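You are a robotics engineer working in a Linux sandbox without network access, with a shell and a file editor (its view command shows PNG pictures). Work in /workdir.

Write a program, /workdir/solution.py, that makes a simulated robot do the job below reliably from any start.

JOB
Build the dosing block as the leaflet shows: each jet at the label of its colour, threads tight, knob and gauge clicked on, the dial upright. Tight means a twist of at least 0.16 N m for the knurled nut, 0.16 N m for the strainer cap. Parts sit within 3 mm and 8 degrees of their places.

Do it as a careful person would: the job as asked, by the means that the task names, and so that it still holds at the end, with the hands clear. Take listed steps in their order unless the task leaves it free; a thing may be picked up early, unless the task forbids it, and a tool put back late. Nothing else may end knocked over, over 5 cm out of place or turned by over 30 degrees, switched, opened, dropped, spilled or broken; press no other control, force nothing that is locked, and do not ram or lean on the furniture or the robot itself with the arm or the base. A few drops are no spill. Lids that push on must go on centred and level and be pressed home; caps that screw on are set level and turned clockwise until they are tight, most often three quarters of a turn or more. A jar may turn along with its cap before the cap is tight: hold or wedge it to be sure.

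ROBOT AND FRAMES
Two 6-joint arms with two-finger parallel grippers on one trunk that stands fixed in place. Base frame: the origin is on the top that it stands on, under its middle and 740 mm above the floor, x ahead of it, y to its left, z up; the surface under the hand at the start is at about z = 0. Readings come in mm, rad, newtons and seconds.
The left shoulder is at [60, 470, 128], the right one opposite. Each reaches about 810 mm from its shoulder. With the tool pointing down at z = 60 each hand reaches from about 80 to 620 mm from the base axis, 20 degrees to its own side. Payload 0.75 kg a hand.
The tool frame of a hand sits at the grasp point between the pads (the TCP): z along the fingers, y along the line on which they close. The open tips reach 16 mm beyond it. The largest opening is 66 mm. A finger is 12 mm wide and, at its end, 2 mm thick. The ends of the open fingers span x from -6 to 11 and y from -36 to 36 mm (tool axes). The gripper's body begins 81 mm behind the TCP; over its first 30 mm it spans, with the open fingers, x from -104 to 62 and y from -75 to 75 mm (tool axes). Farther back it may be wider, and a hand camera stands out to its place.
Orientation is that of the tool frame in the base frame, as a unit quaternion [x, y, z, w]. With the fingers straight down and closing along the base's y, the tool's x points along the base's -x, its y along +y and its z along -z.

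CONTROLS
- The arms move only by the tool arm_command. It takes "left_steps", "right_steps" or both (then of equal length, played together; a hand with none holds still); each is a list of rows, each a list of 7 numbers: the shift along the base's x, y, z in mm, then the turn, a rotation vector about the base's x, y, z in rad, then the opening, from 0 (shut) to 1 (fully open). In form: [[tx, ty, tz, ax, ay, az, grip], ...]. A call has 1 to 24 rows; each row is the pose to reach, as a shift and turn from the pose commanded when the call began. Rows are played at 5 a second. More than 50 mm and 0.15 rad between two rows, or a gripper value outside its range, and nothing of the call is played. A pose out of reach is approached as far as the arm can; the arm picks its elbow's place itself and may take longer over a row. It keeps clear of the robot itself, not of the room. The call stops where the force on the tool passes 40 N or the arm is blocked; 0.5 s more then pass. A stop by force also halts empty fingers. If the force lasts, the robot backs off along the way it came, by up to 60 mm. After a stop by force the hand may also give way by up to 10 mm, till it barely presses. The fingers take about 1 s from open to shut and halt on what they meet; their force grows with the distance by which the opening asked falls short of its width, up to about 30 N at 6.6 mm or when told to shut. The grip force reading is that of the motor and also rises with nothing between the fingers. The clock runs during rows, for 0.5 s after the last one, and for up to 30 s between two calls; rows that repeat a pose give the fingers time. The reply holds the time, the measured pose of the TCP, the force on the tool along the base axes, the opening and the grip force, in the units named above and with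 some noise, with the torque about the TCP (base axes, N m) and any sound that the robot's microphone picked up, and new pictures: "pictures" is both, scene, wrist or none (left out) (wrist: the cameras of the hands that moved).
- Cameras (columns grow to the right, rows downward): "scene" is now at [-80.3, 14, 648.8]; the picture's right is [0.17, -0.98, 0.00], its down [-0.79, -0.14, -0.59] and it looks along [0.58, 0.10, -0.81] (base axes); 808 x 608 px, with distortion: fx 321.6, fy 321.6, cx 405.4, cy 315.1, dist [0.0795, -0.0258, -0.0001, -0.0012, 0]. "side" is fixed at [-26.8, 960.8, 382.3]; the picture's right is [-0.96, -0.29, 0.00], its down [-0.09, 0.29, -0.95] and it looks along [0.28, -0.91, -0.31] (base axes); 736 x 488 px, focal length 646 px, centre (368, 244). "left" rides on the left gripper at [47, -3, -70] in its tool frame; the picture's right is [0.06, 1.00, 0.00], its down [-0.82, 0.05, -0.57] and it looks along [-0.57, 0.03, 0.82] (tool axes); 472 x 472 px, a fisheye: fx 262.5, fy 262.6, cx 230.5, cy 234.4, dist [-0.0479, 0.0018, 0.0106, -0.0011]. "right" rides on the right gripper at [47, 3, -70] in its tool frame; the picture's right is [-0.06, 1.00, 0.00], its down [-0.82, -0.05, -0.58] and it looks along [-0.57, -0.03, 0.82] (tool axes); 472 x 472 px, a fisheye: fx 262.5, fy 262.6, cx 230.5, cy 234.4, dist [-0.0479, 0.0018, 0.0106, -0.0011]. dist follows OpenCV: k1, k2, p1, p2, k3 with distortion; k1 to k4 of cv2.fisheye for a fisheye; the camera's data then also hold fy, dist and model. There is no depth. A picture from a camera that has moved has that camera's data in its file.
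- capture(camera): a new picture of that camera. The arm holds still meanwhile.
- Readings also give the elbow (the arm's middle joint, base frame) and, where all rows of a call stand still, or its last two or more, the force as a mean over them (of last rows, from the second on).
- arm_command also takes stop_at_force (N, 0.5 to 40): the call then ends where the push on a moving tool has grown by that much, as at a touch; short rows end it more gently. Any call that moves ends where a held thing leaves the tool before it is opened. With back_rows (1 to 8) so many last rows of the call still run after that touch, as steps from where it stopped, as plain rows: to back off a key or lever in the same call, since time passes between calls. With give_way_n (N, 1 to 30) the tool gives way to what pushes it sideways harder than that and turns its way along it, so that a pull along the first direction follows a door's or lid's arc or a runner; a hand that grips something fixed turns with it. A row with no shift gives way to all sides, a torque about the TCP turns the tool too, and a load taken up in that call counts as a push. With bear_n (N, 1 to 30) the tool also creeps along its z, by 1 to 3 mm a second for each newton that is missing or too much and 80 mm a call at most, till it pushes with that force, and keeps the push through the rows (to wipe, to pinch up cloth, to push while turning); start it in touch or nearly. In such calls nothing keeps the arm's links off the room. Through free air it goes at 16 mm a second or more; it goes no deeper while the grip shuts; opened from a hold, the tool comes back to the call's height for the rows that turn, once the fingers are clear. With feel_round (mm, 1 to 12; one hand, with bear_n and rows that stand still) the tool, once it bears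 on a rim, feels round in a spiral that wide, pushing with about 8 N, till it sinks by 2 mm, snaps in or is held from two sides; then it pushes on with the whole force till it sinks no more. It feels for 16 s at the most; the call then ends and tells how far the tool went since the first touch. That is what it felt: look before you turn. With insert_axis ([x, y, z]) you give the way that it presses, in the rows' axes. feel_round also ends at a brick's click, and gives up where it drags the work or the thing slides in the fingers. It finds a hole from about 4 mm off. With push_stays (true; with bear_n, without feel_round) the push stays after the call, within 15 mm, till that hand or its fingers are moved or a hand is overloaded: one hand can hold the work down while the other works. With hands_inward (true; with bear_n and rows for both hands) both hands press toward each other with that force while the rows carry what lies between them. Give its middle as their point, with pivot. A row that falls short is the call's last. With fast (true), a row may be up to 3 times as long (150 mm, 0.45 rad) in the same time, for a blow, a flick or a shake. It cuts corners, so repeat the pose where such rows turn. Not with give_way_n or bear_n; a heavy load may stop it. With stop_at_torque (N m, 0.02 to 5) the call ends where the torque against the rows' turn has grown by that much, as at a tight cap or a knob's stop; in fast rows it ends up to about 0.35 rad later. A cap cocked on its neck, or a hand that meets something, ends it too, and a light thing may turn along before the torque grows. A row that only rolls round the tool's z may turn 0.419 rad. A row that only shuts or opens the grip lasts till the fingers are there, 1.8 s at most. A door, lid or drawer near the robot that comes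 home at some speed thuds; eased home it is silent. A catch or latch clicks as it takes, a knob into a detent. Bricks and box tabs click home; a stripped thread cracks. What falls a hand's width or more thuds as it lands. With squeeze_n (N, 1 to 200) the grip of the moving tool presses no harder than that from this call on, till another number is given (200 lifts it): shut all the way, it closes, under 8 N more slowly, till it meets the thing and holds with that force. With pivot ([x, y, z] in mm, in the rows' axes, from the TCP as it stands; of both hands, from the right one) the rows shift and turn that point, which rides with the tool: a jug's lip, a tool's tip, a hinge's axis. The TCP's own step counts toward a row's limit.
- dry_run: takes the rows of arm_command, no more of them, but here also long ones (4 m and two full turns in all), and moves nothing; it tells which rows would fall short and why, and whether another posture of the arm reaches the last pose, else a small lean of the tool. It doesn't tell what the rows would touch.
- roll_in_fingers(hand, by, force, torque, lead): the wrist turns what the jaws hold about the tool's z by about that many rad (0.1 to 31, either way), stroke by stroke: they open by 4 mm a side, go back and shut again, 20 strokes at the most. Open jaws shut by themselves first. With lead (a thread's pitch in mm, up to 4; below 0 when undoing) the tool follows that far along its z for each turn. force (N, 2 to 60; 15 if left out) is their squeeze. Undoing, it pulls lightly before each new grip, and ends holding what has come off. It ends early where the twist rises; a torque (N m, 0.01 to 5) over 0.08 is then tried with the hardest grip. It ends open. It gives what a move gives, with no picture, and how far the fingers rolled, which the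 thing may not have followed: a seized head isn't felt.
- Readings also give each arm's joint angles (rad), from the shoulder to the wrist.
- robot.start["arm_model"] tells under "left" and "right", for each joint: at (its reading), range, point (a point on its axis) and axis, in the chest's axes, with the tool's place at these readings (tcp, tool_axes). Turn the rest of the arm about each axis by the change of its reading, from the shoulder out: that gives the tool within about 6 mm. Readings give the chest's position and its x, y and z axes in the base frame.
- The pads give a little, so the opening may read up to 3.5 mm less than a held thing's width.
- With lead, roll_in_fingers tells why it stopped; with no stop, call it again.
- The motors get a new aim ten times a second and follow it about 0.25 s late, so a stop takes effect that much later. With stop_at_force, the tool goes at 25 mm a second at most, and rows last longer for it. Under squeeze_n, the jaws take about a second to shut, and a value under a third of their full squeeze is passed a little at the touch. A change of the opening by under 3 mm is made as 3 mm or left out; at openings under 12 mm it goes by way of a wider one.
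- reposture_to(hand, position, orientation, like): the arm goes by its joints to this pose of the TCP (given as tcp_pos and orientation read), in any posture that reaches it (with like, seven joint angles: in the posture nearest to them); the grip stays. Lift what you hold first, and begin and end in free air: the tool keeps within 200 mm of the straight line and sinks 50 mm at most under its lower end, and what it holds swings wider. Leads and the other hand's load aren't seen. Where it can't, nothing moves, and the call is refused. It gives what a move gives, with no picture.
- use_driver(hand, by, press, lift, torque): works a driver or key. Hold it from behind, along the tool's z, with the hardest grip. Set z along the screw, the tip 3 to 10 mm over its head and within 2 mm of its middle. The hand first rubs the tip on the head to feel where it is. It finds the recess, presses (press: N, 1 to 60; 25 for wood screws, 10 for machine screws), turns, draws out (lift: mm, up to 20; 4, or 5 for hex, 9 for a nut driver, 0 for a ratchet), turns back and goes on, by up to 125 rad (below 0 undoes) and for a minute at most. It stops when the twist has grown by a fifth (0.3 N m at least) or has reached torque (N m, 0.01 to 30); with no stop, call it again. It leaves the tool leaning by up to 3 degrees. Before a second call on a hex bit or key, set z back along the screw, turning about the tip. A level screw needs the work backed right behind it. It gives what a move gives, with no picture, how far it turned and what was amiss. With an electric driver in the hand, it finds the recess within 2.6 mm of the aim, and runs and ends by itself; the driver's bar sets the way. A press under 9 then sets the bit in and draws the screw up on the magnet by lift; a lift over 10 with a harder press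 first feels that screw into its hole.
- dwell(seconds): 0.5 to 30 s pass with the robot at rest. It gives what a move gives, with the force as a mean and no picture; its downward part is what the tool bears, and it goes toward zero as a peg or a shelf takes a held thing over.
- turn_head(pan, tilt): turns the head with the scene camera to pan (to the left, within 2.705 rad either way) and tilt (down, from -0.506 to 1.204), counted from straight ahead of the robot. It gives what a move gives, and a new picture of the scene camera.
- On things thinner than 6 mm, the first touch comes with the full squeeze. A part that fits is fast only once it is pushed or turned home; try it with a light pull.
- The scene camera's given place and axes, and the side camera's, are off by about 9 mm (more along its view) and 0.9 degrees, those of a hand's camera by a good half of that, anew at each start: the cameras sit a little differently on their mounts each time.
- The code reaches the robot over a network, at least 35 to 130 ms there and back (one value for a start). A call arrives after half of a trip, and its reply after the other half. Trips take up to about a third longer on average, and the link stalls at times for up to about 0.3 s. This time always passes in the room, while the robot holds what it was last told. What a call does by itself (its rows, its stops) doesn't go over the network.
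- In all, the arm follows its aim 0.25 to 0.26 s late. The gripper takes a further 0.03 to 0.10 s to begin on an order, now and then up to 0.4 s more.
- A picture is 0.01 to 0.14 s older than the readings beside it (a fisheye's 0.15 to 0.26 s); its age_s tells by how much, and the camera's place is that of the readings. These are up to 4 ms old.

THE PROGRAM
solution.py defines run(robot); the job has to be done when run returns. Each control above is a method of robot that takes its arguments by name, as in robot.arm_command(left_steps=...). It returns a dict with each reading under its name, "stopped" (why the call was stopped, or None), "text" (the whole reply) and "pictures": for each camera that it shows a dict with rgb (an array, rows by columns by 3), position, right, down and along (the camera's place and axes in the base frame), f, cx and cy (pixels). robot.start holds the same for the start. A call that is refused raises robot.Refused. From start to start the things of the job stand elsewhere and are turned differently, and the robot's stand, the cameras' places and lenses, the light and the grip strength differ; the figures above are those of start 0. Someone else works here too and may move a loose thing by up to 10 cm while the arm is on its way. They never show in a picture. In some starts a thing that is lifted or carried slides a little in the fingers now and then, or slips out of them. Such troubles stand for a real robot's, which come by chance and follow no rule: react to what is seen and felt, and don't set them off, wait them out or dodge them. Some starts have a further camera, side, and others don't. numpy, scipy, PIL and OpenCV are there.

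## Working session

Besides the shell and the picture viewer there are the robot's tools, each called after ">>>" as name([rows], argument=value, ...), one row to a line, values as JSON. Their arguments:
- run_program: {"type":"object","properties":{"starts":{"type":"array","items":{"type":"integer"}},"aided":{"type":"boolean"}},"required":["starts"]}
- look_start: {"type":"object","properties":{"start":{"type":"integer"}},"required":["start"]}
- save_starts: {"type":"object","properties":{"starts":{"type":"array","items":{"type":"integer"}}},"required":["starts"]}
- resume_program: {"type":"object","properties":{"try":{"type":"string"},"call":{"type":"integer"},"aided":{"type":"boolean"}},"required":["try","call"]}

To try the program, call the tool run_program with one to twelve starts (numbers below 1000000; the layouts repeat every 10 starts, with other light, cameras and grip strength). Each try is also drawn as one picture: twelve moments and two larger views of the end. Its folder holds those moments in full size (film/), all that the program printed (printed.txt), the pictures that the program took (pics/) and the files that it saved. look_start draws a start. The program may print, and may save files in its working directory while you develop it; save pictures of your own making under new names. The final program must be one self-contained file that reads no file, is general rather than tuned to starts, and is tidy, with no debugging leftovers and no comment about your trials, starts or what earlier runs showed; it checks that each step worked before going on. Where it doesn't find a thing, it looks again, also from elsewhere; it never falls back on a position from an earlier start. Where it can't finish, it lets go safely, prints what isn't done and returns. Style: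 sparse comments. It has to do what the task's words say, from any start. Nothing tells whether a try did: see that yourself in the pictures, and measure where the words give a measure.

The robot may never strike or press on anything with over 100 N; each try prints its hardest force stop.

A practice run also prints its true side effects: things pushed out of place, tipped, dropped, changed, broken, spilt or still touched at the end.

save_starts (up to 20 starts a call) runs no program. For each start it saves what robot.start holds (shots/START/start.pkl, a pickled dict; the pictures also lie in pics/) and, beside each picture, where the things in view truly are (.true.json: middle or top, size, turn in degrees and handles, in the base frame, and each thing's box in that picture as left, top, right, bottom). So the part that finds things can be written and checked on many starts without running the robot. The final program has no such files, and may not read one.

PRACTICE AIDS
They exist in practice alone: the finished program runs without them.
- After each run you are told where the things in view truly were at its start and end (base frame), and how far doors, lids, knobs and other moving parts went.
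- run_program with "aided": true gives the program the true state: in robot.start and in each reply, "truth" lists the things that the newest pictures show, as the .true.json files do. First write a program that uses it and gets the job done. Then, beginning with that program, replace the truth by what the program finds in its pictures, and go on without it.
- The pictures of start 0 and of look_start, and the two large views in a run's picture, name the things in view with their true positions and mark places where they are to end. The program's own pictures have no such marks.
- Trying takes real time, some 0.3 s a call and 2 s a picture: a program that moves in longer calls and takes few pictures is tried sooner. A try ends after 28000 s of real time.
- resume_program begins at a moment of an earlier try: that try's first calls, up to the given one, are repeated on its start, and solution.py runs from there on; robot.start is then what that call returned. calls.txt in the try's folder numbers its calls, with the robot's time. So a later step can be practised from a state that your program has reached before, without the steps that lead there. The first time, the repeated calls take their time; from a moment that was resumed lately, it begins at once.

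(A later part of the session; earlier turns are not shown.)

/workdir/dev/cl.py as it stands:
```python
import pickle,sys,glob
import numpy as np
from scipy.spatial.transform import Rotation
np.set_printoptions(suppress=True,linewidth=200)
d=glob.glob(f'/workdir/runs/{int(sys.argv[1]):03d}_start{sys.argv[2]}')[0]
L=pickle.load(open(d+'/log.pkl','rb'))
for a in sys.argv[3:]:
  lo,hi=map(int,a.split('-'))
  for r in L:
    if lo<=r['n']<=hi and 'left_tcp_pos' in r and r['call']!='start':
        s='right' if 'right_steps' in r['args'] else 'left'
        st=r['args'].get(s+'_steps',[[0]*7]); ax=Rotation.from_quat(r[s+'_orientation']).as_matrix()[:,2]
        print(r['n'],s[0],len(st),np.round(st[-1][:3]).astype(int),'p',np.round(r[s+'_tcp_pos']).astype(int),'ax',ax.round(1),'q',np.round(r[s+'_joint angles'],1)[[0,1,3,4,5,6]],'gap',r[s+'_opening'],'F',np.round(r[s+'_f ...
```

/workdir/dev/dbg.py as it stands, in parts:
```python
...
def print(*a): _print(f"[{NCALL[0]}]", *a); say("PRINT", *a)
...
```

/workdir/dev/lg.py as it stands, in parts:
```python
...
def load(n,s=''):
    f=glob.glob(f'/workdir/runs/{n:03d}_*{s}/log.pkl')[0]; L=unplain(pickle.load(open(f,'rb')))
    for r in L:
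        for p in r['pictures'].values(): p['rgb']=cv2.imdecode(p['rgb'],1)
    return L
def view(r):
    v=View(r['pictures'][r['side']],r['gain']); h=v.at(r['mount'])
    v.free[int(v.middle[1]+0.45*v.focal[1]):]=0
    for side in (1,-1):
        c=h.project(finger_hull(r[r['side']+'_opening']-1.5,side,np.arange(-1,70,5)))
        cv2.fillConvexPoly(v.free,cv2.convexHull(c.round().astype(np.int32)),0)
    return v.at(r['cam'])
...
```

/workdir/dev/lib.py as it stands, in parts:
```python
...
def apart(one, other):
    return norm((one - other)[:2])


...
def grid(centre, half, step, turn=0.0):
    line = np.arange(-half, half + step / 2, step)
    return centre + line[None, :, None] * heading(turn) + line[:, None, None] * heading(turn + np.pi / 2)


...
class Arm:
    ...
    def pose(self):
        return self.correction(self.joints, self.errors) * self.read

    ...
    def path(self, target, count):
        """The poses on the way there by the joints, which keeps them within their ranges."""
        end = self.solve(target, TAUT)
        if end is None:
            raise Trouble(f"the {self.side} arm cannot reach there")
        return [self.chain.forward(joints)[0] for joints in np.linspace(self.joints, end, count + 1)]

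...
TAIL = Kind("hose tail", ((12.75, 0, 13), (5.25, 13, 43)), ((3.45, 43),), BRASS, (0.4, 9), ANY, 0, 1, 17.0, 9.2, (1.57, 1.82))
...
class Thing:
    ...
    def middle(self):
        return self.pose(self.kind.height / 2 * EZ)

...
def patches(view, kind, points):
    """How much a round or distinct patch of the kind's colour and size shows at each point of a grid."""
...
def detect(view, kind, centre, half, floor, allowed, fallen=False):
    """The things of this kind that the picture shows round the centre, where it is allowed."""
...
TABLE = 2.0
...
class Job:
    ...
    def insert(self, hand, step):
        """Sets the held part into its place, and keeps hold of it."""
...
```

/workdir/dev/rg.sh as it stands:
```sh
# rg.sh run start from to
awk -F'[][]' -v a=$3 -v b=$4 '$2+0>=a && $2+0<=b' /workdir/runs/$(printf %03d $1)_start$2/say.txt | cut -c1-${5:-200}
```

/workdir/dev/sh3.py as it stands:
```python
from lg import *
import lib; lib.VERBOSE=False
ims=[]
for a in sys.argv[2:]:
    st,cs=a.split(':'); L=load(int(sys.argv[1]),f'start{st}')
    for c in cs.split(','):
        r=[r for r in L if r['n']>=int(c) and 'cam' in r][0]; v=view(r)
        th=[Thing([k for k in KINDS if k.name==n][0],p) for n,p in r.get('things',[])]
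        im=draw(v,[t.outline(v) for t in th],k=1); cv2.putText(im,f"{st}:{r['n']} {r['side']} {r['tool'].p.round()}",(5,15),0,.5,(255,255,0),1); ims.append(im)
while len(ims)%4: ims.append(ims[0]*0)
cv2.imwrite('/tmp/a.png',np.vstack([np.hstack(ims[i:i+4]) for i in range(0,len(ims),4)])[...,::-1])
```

```bash
cd /workdir/dev; for a in "62 510 574" "63 251 304" "65 179 244" "62 1480 1538" "60 856 900" "64 82 103" "65 1100 1140" "63 1040 1053" "65 326 344"; do echo "== $a"; bash rg.sh 34 $a 150 | grep -vE "held|checkpoint|observed \[\]" | cut -c1-150 | head -12; done
```

```text
== 62 510 574
[510] PRINT attempt 1: slipped
[513]  observed [('red jet', 327, 350, 12, 1.0, 0.0), ('green jet', 326, 288, 14, 1.0, 0.0), ('check valve', 316, 197, 13, 0.79, 1.4)]
[516]  observed [('check valve', 316, 197, 14, 0.72, 1.4)]
[517] seen check valve [303.39 193.34  11.42] 78.83 0.67 -38.62
[523] leaned look 0.67 [ 0.26  0.21 -1.  ] 46.81
[532] gripped 38.8 [10.79 -1.65 35.64] short 15.45
[532] PRINT attempt 2: the fingers missed the check valve
[537]  observed [('check valve', 315, 197, 14, 0.69, 1.4)]
[538] seen check valve [303.03 193.94  10.89] 78.7 0.7 -39.36
[543] leaned look 0.61 [ 0.55 -0.08 -0.81] 47.32
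[553] gripped 32.6 [13.32 -2.66 31.24] short 10.55
[553] PRINT attempt 3: the fingers missed the check valve
== 63 251 304
[251] PRINT attempt 1: slipped
[254]  observed [('blue jet', 341, 463, 10, 0.95, 0.0), ('green jet', 340, 338, 9, 0.88, 0.0), ('red jet', 338, 422, 10, 0.88, 0.0), ('hose tail', 117
[257]  observed [('hose tail', 118, 314, 10, 0.85, 1.7)]
[258] seen hose tail [136.86 304.66  13.26] 99.08 0.78 79.66
[262] leaned look 0.71 [-0.25  0.16 -0.35] 120.5
[267] gripped 19.6 [-22.59  -0.32  -4.48] short 1.24
[267] PRINT attempt 2: the fingers missed the hose tail
[272]  observed [('hose tail', 117, 313, 11, 0.79, 1.7)]
[273] seen hose tail [135.83 303.28  14.  ] 100.46 0.77 80.41
[278] leaned look 0.65 [-0.05  0.16 -1.12] 120.45
[287] gripped 18.9 [-22.12  -0.75  -3.99] short 1.18
[287] PRINT attempt 3: the fingers missed the hose tail
== 65 179 244
[179] PRINT attempt 1: slipped
[182]  observed [('check valve', 407, 464, 16, 0.95, 0.0), ('red jet', 294, 395, 13, 0.95, 0.0), ('check valve', 406, 401, 17, 0.92, 0.0), ('check val
[185]  observed [('check valve', 406, 402, 18, 0.93, 0.0), ('check valve', 405, 340, 18, 0.89, 0.0), ('green jet', 442, 340, 9, 0.64, 1.4)]
[186] seen green jet [436.62 333.73   6.7 ] 82.13 0.78 -36.29
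[192] leaned look 0.58 [-2.11 -1.43  1.25] 49.58
[200] gripped 31.6 [10.97  2.8  25.56] short 7.3
[200] PRINT attempt 2: the fingers missed the green jet
[205]  observed [('check valve', 399, 340, 18, 0.97, 0.0), ('green jet', 432, 344, 13, 0.79, 1.6)]
[206] seen green jet [426.1  338.2   14.02] 92.24 0.81 -45.18
[211] leaned look 0.76 [-0.38 -0.55 -0.63] 53.89
[221] gripped 25.9 [ 8.26  0.04 22.25] short 5.98
[221] PRINT attempt 3: the fingers missed the green jet
== 62 1480 1538
[1480] PRINT attempt 1: slipped
[1484]  observed [('knurled nut', 367, -30, 20, 0.96, 0.0), ('green jet', 326, 289, 11, 0.96, 0.0), ('check valve', 402, 289, 15, 0.95, 0.0), ('hose t
[1487]  observed [('hose tail', 265, 90, 41, 0.84, 1.9)]
[1488] seen hose tail [271.09 109.27  47.25] 106.65 0.83 -22.72
[1492] leaned look 0.63 [ 0.21  1.45 -0.01] 54.95
[1500] gripped 24.5 [13.94 -2.62 35.79] short 15.59
[1500] PRINT attempt 2: the fingers missed the hose tail
[1506]  observed [('hose tail', 265, 89, 41, 0.81, 1.9)]
[1507] seen hose tail [271.33 109.02  47.22] 106.91 0.8 -22.76
[1511] leaned look 0.59 [0.37 1.52 0.88] 55.06
[1518] gripped 18.4 [14.22 -2.84 35.67] short 15.27
[1518] PRINT attempt 3: the fingers missed the hose tail
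== 60 856 900
[856] PRINT attempt 1: slipped
[861]  observed [('strainer cap', 142, -77, 22, 0.95, 0.0), ('flow knob', 331, -25, 12, 0.79, 0.0), ('hose tail', 142, 16, 22, 0.76, 0.0)]
[863]  observed [('hose tail', 143, 17, 24, 0.84, 0.0), ('flow knob', 331, -25, 10, 0.79, 0.0), ('check valve', 105, 196, 15, 0.78, 0.0)]
[866]  observed [('gauge', 127, -183, 21, 0.89, 0.0), ('hose tail', 142, 16, 22, 0.75, 0.0), ('flow knob', 330, -25, 13, 0.72, 0.0)]
[869]  observed [('green jet', 318, 295, 10, 0.96, 0.0), ('blue jet', 242, 317, 10, 0.95, 0.0), ('check valve', 397, 299, 17, 0.91, 0.0), ('red jet', 
[871]  observed [('blue jet', 243, 316, 10, 0.98, 0.0), ('red jet', 308, 374, 10, 0.96, 0.0), ('green jet', 320, 294, 10, 0.96, 0.0), ('check valve', 
[873]  observed [('green jet', 320, 294, 10, 0.98, 0.0), ('red jet', 307, 373, 9, 0.95, 0.0), ('blue jet', 243, 316, 9, 0.93, 0.0), ('hose tail', 212,
[875]  observed [('red jet', 306, 374, 10, 1.0, 0.0), ('check valve', 393, 419, 19, 0.93, 0.0), ('hose tail', 212, 489, 22, 0.78, 0.0)]
[877]  observed [('hose tail', 211, 489, 22, 0.8, 0.0)]
[879]  observed [('check valve', 394, 419, 17, 0.83, 0.0)]
[881]  observed [('knurled nut', 400, 77, 60, 0.72, 1.5)]
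[885] seen knurled nut [409.42  55.76  61.56] 84.95 0.57 12.61
== 64 82 103
[82] PRINT attempt 1: slipped
[85]  observed [('red jet', 299, 332, 10, 1.0, 0.0), ('blue jet', 315, 424, 10, 0.98, 0.0), ('green jet', 330, 294, 10, 0.92, 0.0), ('check valve', 40
[88]  observed [('hose tail', 115, 301, 23, 0.75, 0.0)]
[89] seen hose tail [115.07 300.87   1.38] 0.31 0.74 -0.0
[96] gripped 10.5 [ 3.2   0.53 32.86] short -0.14
[99] PRINT RECOVERED tail 22
[101] spot [ 92.5  156.92   1.  ] [0. 0. 1.] -1.31
[103] PRINT LOST tail
== 65 1100 1140
[1107] put down [171.39 224.65  12.93] [57.3  -0.3  -0.03]
[1110]  observed [('check valve', 143, 117, 12, 0.81, 0.0), ('hose tail', 195, 223, 9, 0.8, 1.8)]
[1112] seen hose tail [174.54 224.81  14.88] 105.77 0.78 177.15
[1121] gripped 10.5 [30.33 -0.3   1.78] short 0.52
[1124] spot [146.   216.07  13.75] [ 1. -0.  0.] -0.04
[1129] PRINT attempt 2: the hose tail does not come down on the table
[1133] spot [228.23 243.71  13.75] [-0.5  -0.87 -0.  ] 0.09
[1138] PRINT attempt 3: the hose tail does not come down on the table
== 63 1040 1053
[1040]  observed [('green jet', 43, 152, 9, 0.98, 0.0), ('strainer cap', 218, 137, 23, 0.95, 0.0), ('knurled nut', 205, 21, 19, 0.92, 0.0), ('check va
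[1042]  observed [('strainer cap', 220, 135, 21, 0.96, 0.0), ('green jet', 44, 154, 11, 0.94, 0.0), ('check valve', 57, 251, 14, 0.88, 0.0), ('blue je
[1046]  observed [('knurled nut', 406, -200, 22, 0.97, 0.0)]
[1048]  observed [('flow knob', 143, -58, 12, 0.92, 0.0), ('knurled nut', 408, -200, 20, 0.88, 0.0)]
[1050]  observed [('gauge', 248, -212, 21, 0.6, 0.1)]
[1052]  observed [('knurled nut', 405, -196, 19, 0.94, 0.0), ('mesh strainer', 329, -657, 12, 0.65, 1.6)]
[1053] STOPPED stopped in row 20 (right hand): the force on the tool passed its limit at 40 N (the readings are from after the stop); the commanded po
[1053] PRINT attempt 4: stopped in row 20 (right hand): the force on the tool passed its limit at 40 N (the readings are from after the stop)
[1053] PRINT LOST mesh
== 65 326 344
[326]  observed [('hose tail', 166, 347, 25, 0.93, 0.0), ('hose tail', 246, 400, 24, 0.89, 0.0), ('red jet', 291, 398, 10, 0.88, 0.0)]
[326] PRINT attempt 2: no strainer cap is to be found within reach
[330]  observed [('knurled nut', 407, -195, 21, 0.98, 0.0), ('knurled nut', 407, -126, 20, 0.92, 0.0), ('flow knob', 175, -100, 11, 0.89, 0.0), ('gaug
[332]  observed [('knurled nut', 406, -127, 22, 0.99, 0.0), ('knurled nut', 406, -58, 20, 0.96, 0.0), ('knurled nut', 405, -195, 22, 0.96, 0.0), ('gau
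[335]  observed [('knurled nut', 406, -127, 22, 1.0, 0.0), ('knurled nut', 406, -196, 22, 0.99, 0.0), ('gauge', 190, -170, 17, 0.95, 0.0)]
[337]  observed [('knurled nut', 405, -195, 24, 1.0, 0.0), ('knurled nut', 406, -59, 23, 0.97, 0.0), ('knurled nut', 405, -127, 22, 0.95, 0.0)]
[339]  observed [('knurled nut', 407, -127, 22, 0.97, 0.0), ('gauge', 189, -169, 18, 0.93, 0.0)]
[344] STOPPED stopped in row 6 (right hand): the arm was blocked (hand on something outside); the commanded pose is now the measured one
[344] PRINT attempt 3: stopped in row 6 (right hand): the arm was blocked (hand on something outside)
```

```bash
cd /workdir/dev; python sh3.py 34 62:515,1486 63:256,1048 65:184,340 60:862 69:958
```

```text
(no output)
```

View /tmp/a.png

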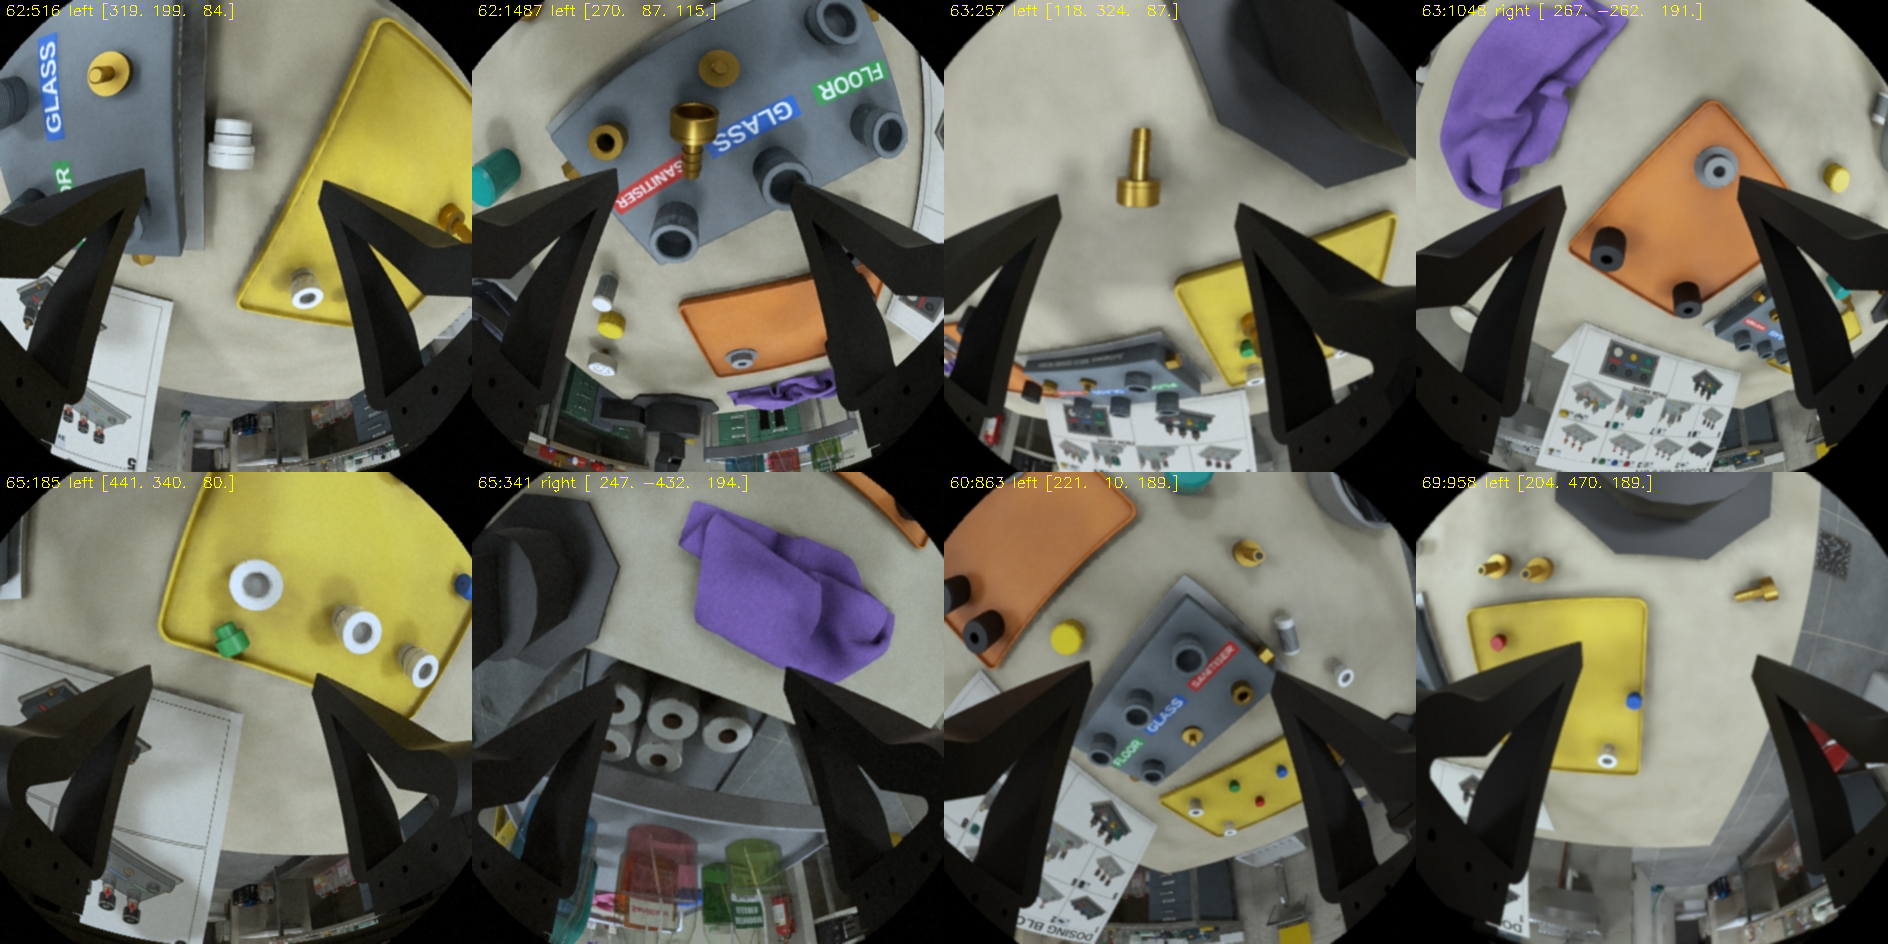

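```bash
cd /workdir/dev; python cl.py 34 65 341-345; python cl.py 34 63 1051-1054; python cl.py 34 65 1124-1129; for r in 019 020 021 022 023 024 025 026 027 028 029 033; do for d in ../runs/${r}_*; do [ -f $d/printed.txt ] && ! grep -q DROP $d/printed.txt && grep -H -E "slipp|shifted|did not go|not sit" $d/printed.txt | cut -c9-110; done; done | head -30; bash rg.sh 34 65 913 1110 110 | grep -E "spot|seen|gripped|put down|PRINT" | head -30
```

```text
341 r 2 [0 0 0] p [ 249 -435  195] ax [ 0. -0. -1.] q [ 0.2 -0.6  2.2 -0.   1.5  1.3] gap 65.6 F [6 2 2]  
342 r 4 [132  -4  -5] p [ 376 -440  187] ax [-0. -0. -1.] q [ 0.1 -0.1  1.8 -0.   1.4  1.3] gap 65.6 F [-6 -1 -2]  
343 r 2 [0 0 0] p [ 377 -441  188] ax [-0. -0. -1.] q [ 0.1 -0.1  1.8 -0.   1.4  1.3] gap 65.6 F [-7 -1 -3]  
344 r 6 [ -99 -152    3] p [ 303 -553  195] ax [-0. -0. -1.] q [-0.3 -0.3  2.  -0.   1.4  1.1] gap 65.6 F [-1 -1 -2]   the arm was blocked (han
345 r 19 [-13 294  -4] p [ 289 -262  188] ax [-0. -0. -1.] q [ 0.8 -0.1  1.9 -0.   1.4 -0.1] gap 65.6 F [-5 -4 -2]  
1051 r 4 [130  -6  -7] p [ 371 -431  186] ax [-0.  0. -1.] q [ 0.1 -0.1  1.8  0.   1.4 -0. ] gap 65.6 F [-6 -1 -3]  
1052 r 2 [0 0 0] p [ 372 -431  186] ax [-0.  0. -1.] q [ 0.1 -0.1  1.8  0.   1.4 -0. ] gap 65.6 F [-7  0 -2]  
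1053 r 20 [ -15 -173   -4] p [ 375 -569  185] ax [-0.  0. -1.] q [-0.3 -0.1  1.8  0.   1.4  1.6] gap 65.6 F [ 4 -1  2]  : the force on the tool p
1054 r 2 [ 0 -1 37] p [ 374 -568  214] ax [-0.  0. -1.] q [-0.3 -0.1  1.7  0.   1.6  1.6] gap 65.6 F [ -6   1 -14]  
1125 l 3 [-27  -7   2] p [177 216 184] ax [ 0.3  0.  -1. ] q [ 1.3 -0.3  2.1 -0.3  1.3  1.4] gap 10.3 F [ 1 -6  2]  
1126 l 5 [   2    5 -126] p [178 223  63] ax [ 0.3  0.  -1. ] q [ 1.3 -0.1  2.4 -0.4  0.9  1.5] gap 10.3 F [-1 -1  3]  
1127 l 2 [0 0 0] p [178 223  62] ax [ 0.3  0.  -1. ] q [ 1.3 -0.1  2.4 -0.4  0.9  1.5] gap 10.3 F [ 0 -1  2]  
1128 l 1 [ -4  -3 -12] p [178 218  54] ax [ 0.3 -0.  -0.9] q [ 1.4 -0.1  2.4 -0.4  0.9  1.6] gap 10.5 F [-1  3 16]  
1129 l 1 [-4  0 -7] p [178 215  53] ax [ 0.3 -0.  -0.9] q [ 1.4 -0.1  2.4 -0.4  0.8  1.6] gap 10.8 F [ 1  3 27]  
021_start27/printed.txt:[186] attempt 1: the green jet has shifted in the fingers
021_start28/printed.txt:[267] attempt 1: the red jet has shifted in the fingers
023_start39/printed.txt:[407] attempt 1: the hose tail does not sit in its place
025_start30/printed.txt:[68] attempt 1: slipped
025_start30/printed.txt:[244] attempt 1: slipped
025_start30/printed.txt:[300] attempt 1: slipped
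025_start30/printed.txt:[417] attempt 1: slipped
025_start30/printed.txt:[736] attempt 1: slipped
025_start30/printed.txt:[941] attempt 1: slipped
025_start30/printed.txt:[1055] attempt 1: slipped
025_start30/printed.txt:[1249] attempt 1: slipped
025_start30/printed.txt:[1353] attempt 1: slipped
025_start31/printed.txt:[67] attempt 1: slipped
025_start31/printed.txt:[160] attempt 1: slipped
025_start31/printed.txt:[228] attempt 1: slipped
025_start31/printed.txt:[440] attempt 1: slipped
025_start31/printed.txt:[535] attempt 2: slipped
025_start31/printed.txt:[742] attempt 1: slipped
025_start31/printed.txt:[909] attempt 1: slipped
025_start31/printed.txt:[1072] attempt 1: slipped
025_start31/printed.txt:[1253] attempt 1: slipped
025_start31/printed.txt:[1455] attempt 1: slipped
025_start31/printed.txt:[1684] attempt 1: the flow knob has shifted in the fingers
025_start32/printed.txt:[71] attempt 1: slipped
025_start32/printed.txt:[138] attempt 1: slipped
025_start32/printed.txt:[192] attempt 1: slipped
025_start32/printed.txt:[366] attempt 1: slipped
025_start32/printed.txt:[426] attempt 1: slipped
025_start32/printed.txt:[1085] attempt 1: slipped
025_start32/printed.txt:[1392] attempt 1: slipped
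[913] PRINT attempt 1: slipped
[920] seen hose tail [246.43 425.94  20.73] 106.59 0.83 -19.31
[931] gripped 10.5 [26.31 -0.45 -6.68] short 0.27
[934] spot [219.25 211.37  13.75] [ 0.5   0.87 -0.  ] -0.21
[957] put down [219.11 212.28  12.28] [28.6  49.65  0.22]
[963] seen hose tail [221.1  213.76  15.49] 106.67 0.84 -51.12
[973] gripped 10.5 [30.43 -0.25 12.27] short 0.48
[976] spot [196.   224.81  13.75] [ 1.  0. -0.] -0.09
[997] put down [196.79 224.41  11.12] [57.29  0.76  0.23]
[1002] seen hose tail [201.8  223.8   14.89] 105.77 0.83 -179.54
[1011] gripped 10.5 [30.53  0.25  1.89] short 0.65
[1014] spot [196.   228.71  13.75] [ 1.  0. -0.] -0.04
[1034] put down [197.31 229.51  12.96] [57.3   0.38  0.33]
[1039] seen hose tail [200.94 229.62  14.61] 105.63 0.84 176.67
[1048] gripped 10.8 [30.56 -0.45  2.07] short 0.81
[1051] spot [158.5  217.8   13.75] [1. 0. 0.] -0.05
[1071] put down [158.43 217.08  12.4 ] [57.3  -0.34  0.19]
[1076] seen hose tail [162.35 217.08  15.11] 105.9 0.83 176.69
[1084] gripped 10.8 [30.06 -0.48  1.71] short 0.58
[1087] spot [171.   224.11  13.75] [1. 0. 0.] -0.03
[1107] put down [171.39 224.65  12.93] [57.3  -0.3  -0.03]
```

```bash
cd /workdir/dev; python sh3.py 34 65:1110,1127,1135,1146; python cl.py 34 65 1134-1138; cat lg.py
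```

```text
1134 l 18 [46  8 -2] p [213 226 180] ax [-0.2 -0.2 -1. ] q [ 0.8 -0.3  2.   0.3  1.3 -1.4] gap 10.5 F [-2  1 -2]  
1135 l 4 [   3    1 -113] p [218 225  72] ax [-0.1 -0.3 -1. ] q [ 0.8 -0.1  2.3  0.4  0.9 -1.5] gap 10.5 F [0 0 3]  
1136 l 2 [0 0 0] p [218 225  71] ax [-0.1 -0.3 -1. ] q [ 0.8 -0.1  2.3  0.4  0.9 -1.5] gap 10.5 F [ 0 -1  3]  
1137 l 2 [ -4   0 -21] p [216 224  52] ax [-0.1 -0.2 -1. ] q [ 0.8 -0.1  2.3  0.4  0.8 -1.5] gap 10.5 F [1 1 8]  
1138 l 1 [-2  0 -8] p [216 219  51] ax [-0.1 -0.3 -1. ] q [ 0.8 -0.1  2.3  0.4  0.8 -1.5] gap 10.8 F [ 0  0 20]  
import pickle,glob,numpy as np,cv2,sys
from lib import *
from cam import sheet
def unplain(x):
    if isinstance(x,tuple) and len(x)==3 and isinstance(x[0],str) and x[0]=='Pose': return Pose(x[1],x[2])
    if isinstance(x,dict): return {k:unplain(v) for k,v in x.items()}
    if isinstance(x,list): return [unplain(v) for v in x]
    return x
def load(n,s=''):
    f=glob.glob(f'/workdir/runs/{n:03d}_*{s}/log.pkl')[0]; L=unplain(pickle.load(open(f,'rb')))
    for r in L:
        for p in r['pictures'].values(): p['rgb']=cv2.imdecode(p['rgb'],1)
    return L
def view(r):
    v=View(r['pictures'][r['side']],r['gain']); h=v.at(r['mount'])
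    v.free[int(v.middle[1]+0.45*v.focal[1]):]=0
    for side in (1,-1):
        c=h.project(finger_hull(r[r['side']+'_opening']-1.5,side,np.arange(-1,70,5)))
        cv2.fillConvexPoly(v.free,cv2.convexHull(c.round().astype(np.int32)),0)
    return v.at(r['cam'])
def draw(v,edges=(),k=2,mask=False,crop=None):
    im=cv2.resize(v.rgb.clip(0,255).astype('u1'),None,fx=k,fy=k,interpolation=cv2.INTER_CUBIC)
    if mask:
        m=cv2.resize(v.free,None,fx=k,fy=k)<.5; im[m]=im[m]*.7+[60,0,60]
    for i,e in enumerate(edges):
        P=e.points if hasattr(e,'points') else e
        for u in v.project(P): cv2.circle(im,tuple(int(x) for x in ((u+.5)*k-.5).round()),1,[(255,0,255),(0,255,255),(255,0,0),(0,255,0)][i%4],-1)
    if crop is not None:
        c,h=crop; u=(v.project(c)*k).astype(int); h*=k; im=np.pad(im,((h,h),(h,h),(0,0)))[max(u[1],0):max(u[1],0)+2*h,max(u[0],0):max(u[0],0)+2*h]
    return im
class Rb:
    def __init__(s,st): s.start=st
```

View /tmp/a.png

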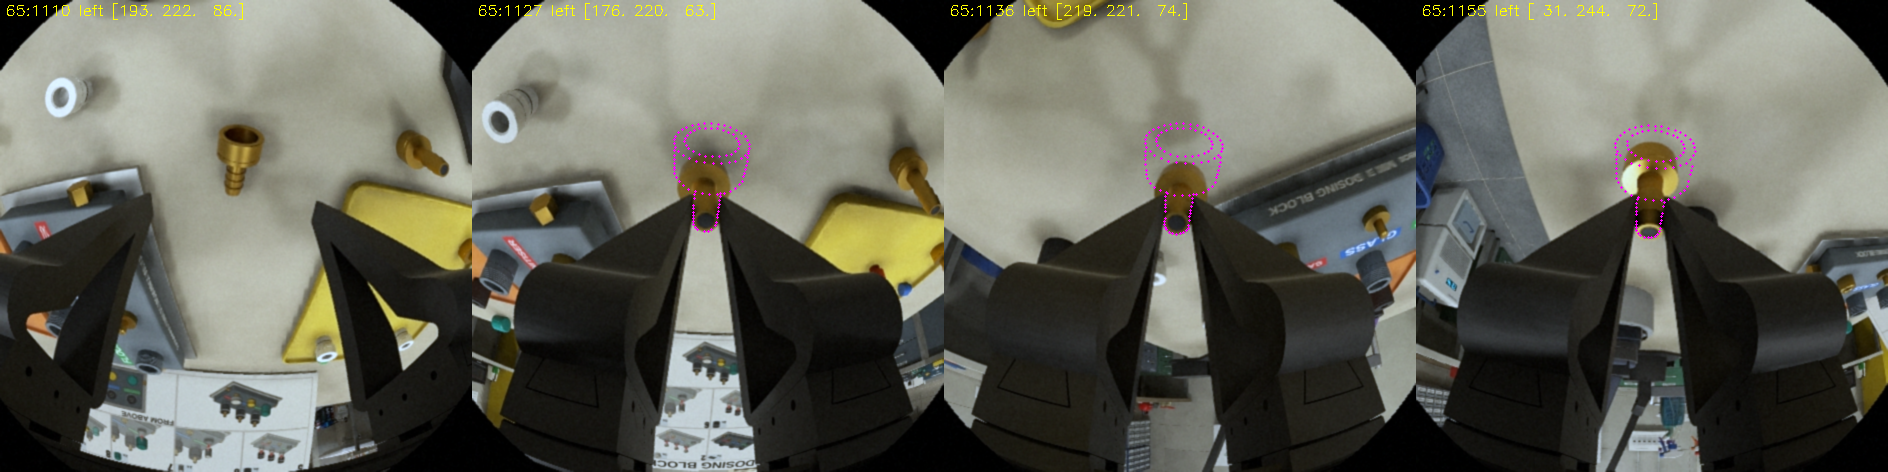

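```bash
cd /workdir/dev; cp -r /workdir/dev /tmp/dev_bak33 2>/dev/null; mkdir -p bak33; cp p[1-4]_*.py bak33/; bash rg.sh 34 65 1050 1160 130 | grep held; grep -h "held \[" ../runs/033_*/say.txt | sed 's/.*held \[//; s/\].*//' | python -c "
import sys,numpy as np
v=np.array([max(map(float,l.split(','))) for l in sys.stdin]); print(len(v),np.percentile(v,[0,1,5,25,50]))"
export OMP_NUM_THREADS=1 OPENBLAS_NUM_THREADS=1
cat > /tmp/q.py <<'E'
import sys; sys.path.insert(0,'/workdir/dev')
from lg import *
import lib
L=load(34,'start69')
for r in [r for r in L if 956<=r['n']<=964 and 'cam' in r]:
    v=view(r); c=np.array([187,565,0.])
    pts=grid(np.r_[c[:2],15],30,1.5); m=patches(v,TAIL,pts); print(r['n'],v.pose.p.round(),m.max(),pts.reshape(-1,3)[m.argmax()], apart(c,v.pose.p))
    print([(t.middle.round(),round(t.score,2),round(t.pose.tilt,2)) for t in detect(v,TAIL,c,40,TABLE,lambda p:True,True)])
    print([(t.middle.round(),round(t.score,2),round(t.pose.tilt,2)) for t in detect(v,TAIL,v.pose.p*[1,1,0],250,TABLE,lambda p:True,True)])
E
timeout 300 python /tmp/q.py; bash rg.sh 34 69 955 966 200
```

```text
[1054] held [0.75, 0.48, 0.35, 0.41, 0.37, 0.63, 0.39, 0.32, 0.41] [30.81  0.07  0.51] moved [ 0.25  0.07 -1.56 -0.18  0.11 -0.  ]
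[1090] held [0.77, 0.76, 0.33, 0.44, 0.4, 0.62, 0.41, 0.26, 0.37] [30.4   0.11  0.66] moved [ 0.34  0.11 -1.05 -0.17 -0.28  0.  ] 
[1127] held [0.12, 0.13, 0.2, 0.12, 0.12, 0.09, 0.17, 0.13, 0.13] [30.88  0.54 13.04] moved [ 0.55  0.54 11.26 -0.16  1.61 -0.  ] 
[1136] held [0.23, 0.17, 0.12, 0.24, 0.19, 0.2, 0.21, 0.14, 0.15] [31.51  0.45 10.86] moved [ 0.63 -0.09 -2.18 -0.01 -0.92  0.  ] 
[1145] held [0.16, 0.15, 0.17, 0.16, 0.16, 0.2, 0.19, 0.16, 0.19] [31.63  0.43 10.  ] moved [ 0.12 -0.02 -0.86  0.04  1.1   0.  ] 
[1155] held [0.22, 0.18, 0.2, 0.14, 0.28, 0.2, 0.17, 0.19, 0.28] [30.86  0.24  8.79] moved [-0.77 -0.19 -1.21  0.06 -0.57  0.  ] a
230 [0.53   0.5629 0.6045 0.68   0.745 ]
958 [161. 459. 260.] 0.6665711 [184.  578.5  15. ] 109.34069987555318
[(array([190., 569.,  10.]), 0.82, 1.87), (array([190., 569.,  11.]), 0.82, 1.79)]
[(array([179., 356.,  25.]), 0.83, 0.01), (array([169., 307.,  23.]), 0.83, 0.03)]
961 [224. 534. 177.] 0.61968374 [185.5 580.   15. ] 48.14028988346129
[(array([191., 569.,   9.]), 0.84, 1.86), (array([191., 569.,   8.]), 0.74, 1.68)]
[(array([191., 569.,   9.]), 0.83, 1.87), (array([191., 569.,   9.]), 0.72, 1.66)]
[955] checkpoint 0
[955] PRINT attempt 1: slipped
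[958]  observed [('red jet', 256, 297, 10, 0.89, 0.0), ('hose tail', 190, 569, 10, 0.92, 1.9), ('blue jet', 327, 454, 9, 0.84, 0.0)]
[961]  observed [('hose tail', 191, 569, 9, 0.83, 1.9)]
```

```bash
cd /workdir/runs; for d in 0*_start*; do [ -f $d/printed.txt ] && ! grep -q -E "DROP|: slipped" $d/printed.txt && grep -H -E "slipped out|missed|shifted" $d/printed.txt | sed 's/.printed.txt//' | cut -c1-90; done | head -50
```

```text
021_start27:[186] attempt 1: the green jet has shifted in the fingers
021_start28:[267] attempt 1: the red jet has shifted in the fingers
021_start29:[420] attempt 1: the fingers missed the hose tail
021_start29:[497] attempt 2: the fingers missed the hose tail
021_start29:[574] attempt 3: the fingers missed the hose tail
023_start34:[103] attempt 1: the fingers missed the check valve
029_start42:[218] attempt 1: the fingers missed the blue jet
031_start1031:[1281] attempt 1: the fingers missed the flow knob
031_start1031:[1334] attempt 2: the flow knob has shifted in the fingers
031_start56:[1249] attempt 1: the fingers missed the flow knob
032_start1031:[231] attempt 1: the fingers missed the blue jet
032_start41:[106] attempt 1: the fingers missed the check valve
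033_start67:[229] attempt 1: the fingers missed the blue jet
```

```bash
cd /workdir/dev; grep -n "" p3_parts.py | sed -n '/class Bench/,$p' | grep -n "#D" | cut -c1-200 | head -30; grep -n "def see_load" -A26 p3_parts.py p4_job.py | cut -c1-170 | head -40
```

```text
p4_job.py:302:    def see_load(self):
p4_job.py-303-        """Refines the held thing's pose in the hand. Returns the picture."""
p4_job.py-304-        view = self.look()
p4_job.py-305-        if not self.holds():
p4_job.py-306-            raise Trouble(f"the {self.load.kind.name} slipped out of the fingers")
p4_job.py-307-        kind, before, in_hand = self.load.kind, self.load.pose, view.at(self.mount)
p4_job.py-308-        radius, bottom, top = kind.layers[kind.held]
p4_job.py-309-        around = in_hand.project(before(np.r_[circle((bottom - 8) * EZ, radius + 7).points, circle(top * EZ, radius + 7).points]))
p4_job.py-310-        in_hand.free = cv2.fillConvexPoly(view.free.copy(), cv2.convexHull(around.round().astype(np.int32)), 1)
p4_job.py-311-        trials, expected = [], None
p4_job.py-312-        for aside, drop, tilt in SLIDES:
p4_job.py-313-            trial = Thing(kind, about(np.array([PAD, 0, TIP - 5]), np.array([aside, 0, drop, 0, tilt, 0])) * before)
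p4_job.py-314-            play = 0.04 if tilt else 0.03 * (kind.height / 40) ** 2
p4_job.py-315-            trial.fit(in_hand, (2, 0.7, 3, 0.01, play, 1e-4), (3, 2.5, 2, 1.5))
p4_job.py-316-            trial.fit(in_hand, (1, 0.5, 1.5, 0.005, play / 2, 1e-4), (1, 0.7, 0.5))
p4_job.py-317-            shown = in_hand.sees(trial.outline(in_hand).points).sum()
p4_job.py-318-            expected = expected or max(shown, 1)
p4_job.py-319-            trials.append((0.06 * (bool(trials) + bool(tilt)) - trial.score * min(1, shown / expected), trial))
p4_job.py-320-        self.load = cheapest(trials)[1]
p4_job.py-321-        say("held", [round(t.score, 2) for _, t in trials], self.load.pose.p, "moved", self.load.pose.minus(before) * [1, 1, 1, 57.3, 57.3, 57.3], "axis", s
p4_job.py-322-        remember(things=[(kind.name, self.pose * self.load.pose)])  #D
p4_job.py-323-        return view
p4_job.py-324-
p4_job.py-325-    def release(self):
p4_job.py-326-        """Lets go as widely as there is room, and rises straight."""
p4_job.py-327-        self.relax()
p4_job.py-328-        place, thing = self.pose, self.carried
```

```bash
cd /workdir/runs; for d in 0*_start*; do [ -f $d/say.txt ] && ! grep -q -E "DROP|: slipped" $d/say.txt && grep -H -E "PRINT attempt" $d/say.txt | grep -v -E "missed" | sed 's/.say.txt//; s/PRINT//' | cut -c1-100; done | head -40; ls | sed 's/_.*//' | uniq -c | tail -22 | tr '\n' ' '
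```

```text
021_start21:[814]  attempt 1: the mesh strainer is not where it was seen
021_start22:[1063]  attempt 1: the gauge is not where it was seen
021_start22:[1085]  attempt 2: the gauge is not where it was seen
021_start22:[1102]  attempt 3: the gauge is not where it was seen
021_start22:[1123]  attempt 4: the gauge is not where it was seen
021_start22:[1140]  attempt 5: the gauge is not where it was seen
021_start22:[1185]  attempt 6: the gauge is not where it was seen
021_start22:[1201]  attempt 7: the gauge is not where it was seen
021_start22:[1247]  attempt 8: the gauge is not where it was seen
021_start22:[1293]  attempt 9: the gauge is not where it was seen
021_start22:[1339]  attempt 10: the gauge is not where it was seen
021_start23:[1030]  attempt 1: the right arm was stopped on its way
021_start23:[1072]  attempt 2: the right arm was stopped on its way
021_start23:[1088]  attempt 3: the gauge is not where it was seen
021_start23:[1126]  attempt 4: the right arm was stopped on its way
021_start23:[1165]  attempt 5: the right arm was stopped on its way
021_start23:[1183]  attempt 6: the gauge is not where it was seen
021_start23:[1223]  attempt 7: the right arm was stopped on its way
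021_start23:[1261]  attempt 8: the right arm was stopped on its way
021_start23:[1299]  attempt 9: the right arm was stopped on its way
021_start23:[1337]  attempt 10: the right arm was stopped on its way
021_start25:[136]  attempt 1: the check valve is not where it was seen
021_start25:[938]  attempt 1: the strainer cap is not where it was seen
021_start25:[1098]  attempt 1: the gauge is not where it was seen
021_start25:[1104]  attempt 2: the gauge is not where it was seen
021_start25:[1144]  attempt 3: the right arm was stopped on its way
021_start25:[1182]  attempt 4: the right arm was stopped on its way
021_start25:[1220]  attempt 5: the right arm was stopped on its way
021_start25:[1260]  attempt 6: the right arm was stopped on its way
021_start25:[1299]  attempt 7: the right arm was stopped on its way
021_start25:[1337]  attempt 8: the right arm was stopped on its way
021_start25:[1380]  attempt 9: the gauge is not where it was seen
021_start25:[1423]  attempt 10: the right arm was stopped on its way
021_start26:[1024]  attempt 1: the gauge is not where it was seen
021_start26:[1031]  attempt 2: the gauge is not where it was seen
021_start26:[1070]  attempt 3: the gauge is not where it was seen
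021_start26:[1075]  attempt 4: the gauge is not where it was seen
021_start26:[1080]  attempt 5: the gauge is not where it was seen
021_start26:[1119]  attempt 6: the gauge is not where it was seen
021_start26:[1124]  attempt 7: the gauge is not where it was seen
      1 012       1 013       1 014       1 015       1 016       1 017       1 018       1 019       2 020      10 021       1 022      10 023       1 024      10 025       8 026       1 027       1 028      10 029       6 031       6 032      10 033       8 034 
```

```bash
cd /workdir/runs; for d in 02[2-49]_start* 03[1-3]_start*; do [ -f $d/say.txt ] && ! grep -q -E "DROP|: slipped" $d/say.txt && grep -H -i -E "slip|drop|thud" $d/say.txt | sed 's/.say.txt//; s/PRINT//' | cut -c1-110 | head -3; done | head -30; grep -l -i "thud" 0*/calls.txt 2>/dev/null | head; head -3 033_start64/calls.txt
```

```text
1 1.9 s arm_command
2 3.1 s arm_command
3 5.8 s arm_command
```

```bash
cd /workdir/runs; for d in 02[2-49]_start* 03[1-3]_start*; do [ -f $d/say.txt ] && ! grep -q -E "DROP|: slipped" $d/say.txt && grep -H -E "PRINT attempt|STOPPED" $d/say.txt | sed 's/.say.txt//; s/PRINT//' | cut -c1-150 | head -2; done | head -40
```

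```text
023_start30:[527] STOPPED stopped in row 12 (left hand): the torque grew by the amount asked; the commanded pose is now the measured one
023_start30:[669] STOPPED stopped in row 15 (left hand): the torque grew by the amount asked; the commanded pose is now the measured one
023_start31:[652] STOPPED stopped in row 11 (left hand): the torque grew by the amount asked; the commanded pose is now the measured one
023_start31:[803] STOPPED stopped in row 13 (left hand): the torque grew by the amount asked; the commanded pose is now the measured one
023_start32:[568] STOPPED stopped in row 7 (left hand): the torque grew by the amount asked; the commanded pose is now the measured one
023_start32:[709] STOPPED stopped in row 14 (left hand): the torque grew by the amount asked; the commanded pose is now the measured one
023_start33:[669] STOPPED stopped in row 16 (left hand): the torque grew by the amount asked; the commanded pose is now the measured one
023_start33:[812] STOPPED stopped in row 12 (left hand): the torque grew by the amount asked; the commanded pose is now the measured one
023_start34:[103]  attempt 1: the fingers missed the check valve
023_start34:[534] STOPPED stopped in row 15 (left hand): the torque grew by the amount asked; the commanded pose is now the measured one
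023_start35:[597] STOPPED stopped in row 16 (left hand): the torque grew by the amount asked; the commanded pose is now the measured one
023_start35:[743] STOPPED stopped in row 13 (left hand): the torque grew by the amount asked; the commanded pose is now the measured one
023_start36:[523] STOPPED stopped in row 12 (left hand): the torque grew by the amount asked; the commanded pose is now the measured one
023_start36:[666] STOPPED stopped in row 15 (left hand): the torque grew by the amount asked; the commanded pose is now the measured one
023_start37:[584] STOPPED stopped in row 14 (left hand): the torque grew by the amount asked; the commanded pose is now the measured one
023_start37:[738] STOPPED stopped in row 11 (left hand): the torque grew by the amount asked; the commanded pose is now the measured one
023_start38:[508] STOPPED stopped in row 7 (left hand): the torque grew by the amount asked; the commanded pose is now the measured one
023_start38:[801] STOPPED stopped in row 15 (left hand): the torque grew by the amount asked; the commanded pose is now the measured one
023_start39:[224] STOPPED stopped in row 4 (left hand): it sank and bears again, or is held from two sides; the commanded pose is now the measured one
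023_start39:[407]  attempt 1: the hose tail does not sit in its place
029_start40:[535] STOPPED stopped in row 7 (left hand): the torque grew by the amount asked; the commanded pose is now the measured one
029_start40:[685] STOPPED stopped in row 14 (left hand): the torque grew by the amount asked; the commanded pose is now the measured one
029_start41:[306] STOPPED stopped in row 4 (left hand): it sank and bears again, or is held from two sides; the commanded pose is now the measured one
029_start41:[381]  attempt 1: no hose tail is to be found within reach
029_start42:[218]  attempt 1: the fingers missed the blue jet
029_start42:[565] STOPPED stopped in row 16 (left hand): the torque grew by the amount asked; the commanded pose is now the measured one
029_start43:[0]  attempt 1: 1.0015151515151515 is not a number from 0 to 1
029_start43:[0]  attempt 2: 1.0015151515151515 is not a number from 0 to 1
029_start44:[807] STOPPED stopped in row 8 (left hand): the torque grew by the amount asked; the commanded pose is now the measured one
029_start44:[1019] STOPPED stopped in row 11 (left hand): the torque grew by the amount asked; the commanded pose is now the measured one
029_start45:[599] STOPPED stopped in row 14 (left hand): the torque grew by the amount asked; the commanded pose is now the measured one
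029_start45:[744] STOPPED stopped in row 16 (left hand): the torque grew by the amount asked; the commanded pose is now the measured one
029_start46:[516] STOPPED stopped in row 16 (left hand): the torque grew by the amount asked; the commanded pose is now the measured one
029_start46:[730] STOPPED stopped in row 5 (left hand): the torque grew by the amount asked; the commanded pose is now the measured one
029_start47:[606] STOPPED stopped in row 15 (left hand): the torque grew by the amount asked; the commanded pose is now the measured one
029_start47:[749] STOPPED stopped in row 14 (left hand): the torque grew by the amount asked; the commanded pose is now the measured one
029_start48:[699] STOPPED stopped in row 16 (left hand): the torque grew by the amount asked; the commanded pose is now the measured one
029_start48:[839] STOPPED stopped in row 13 (left hand): the torque grew by the amount asked; the commanded pose is now the measured one
029_start49:[573] STOPPED stopped in row 14 (left hand): the torque grew by the amount asked; the commanded pose is now the measured one
029_start49:[733] STOPPED stopped in row 11 (left hand): the torque grew by the amount asked; the commanded pose is now the measured one
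```

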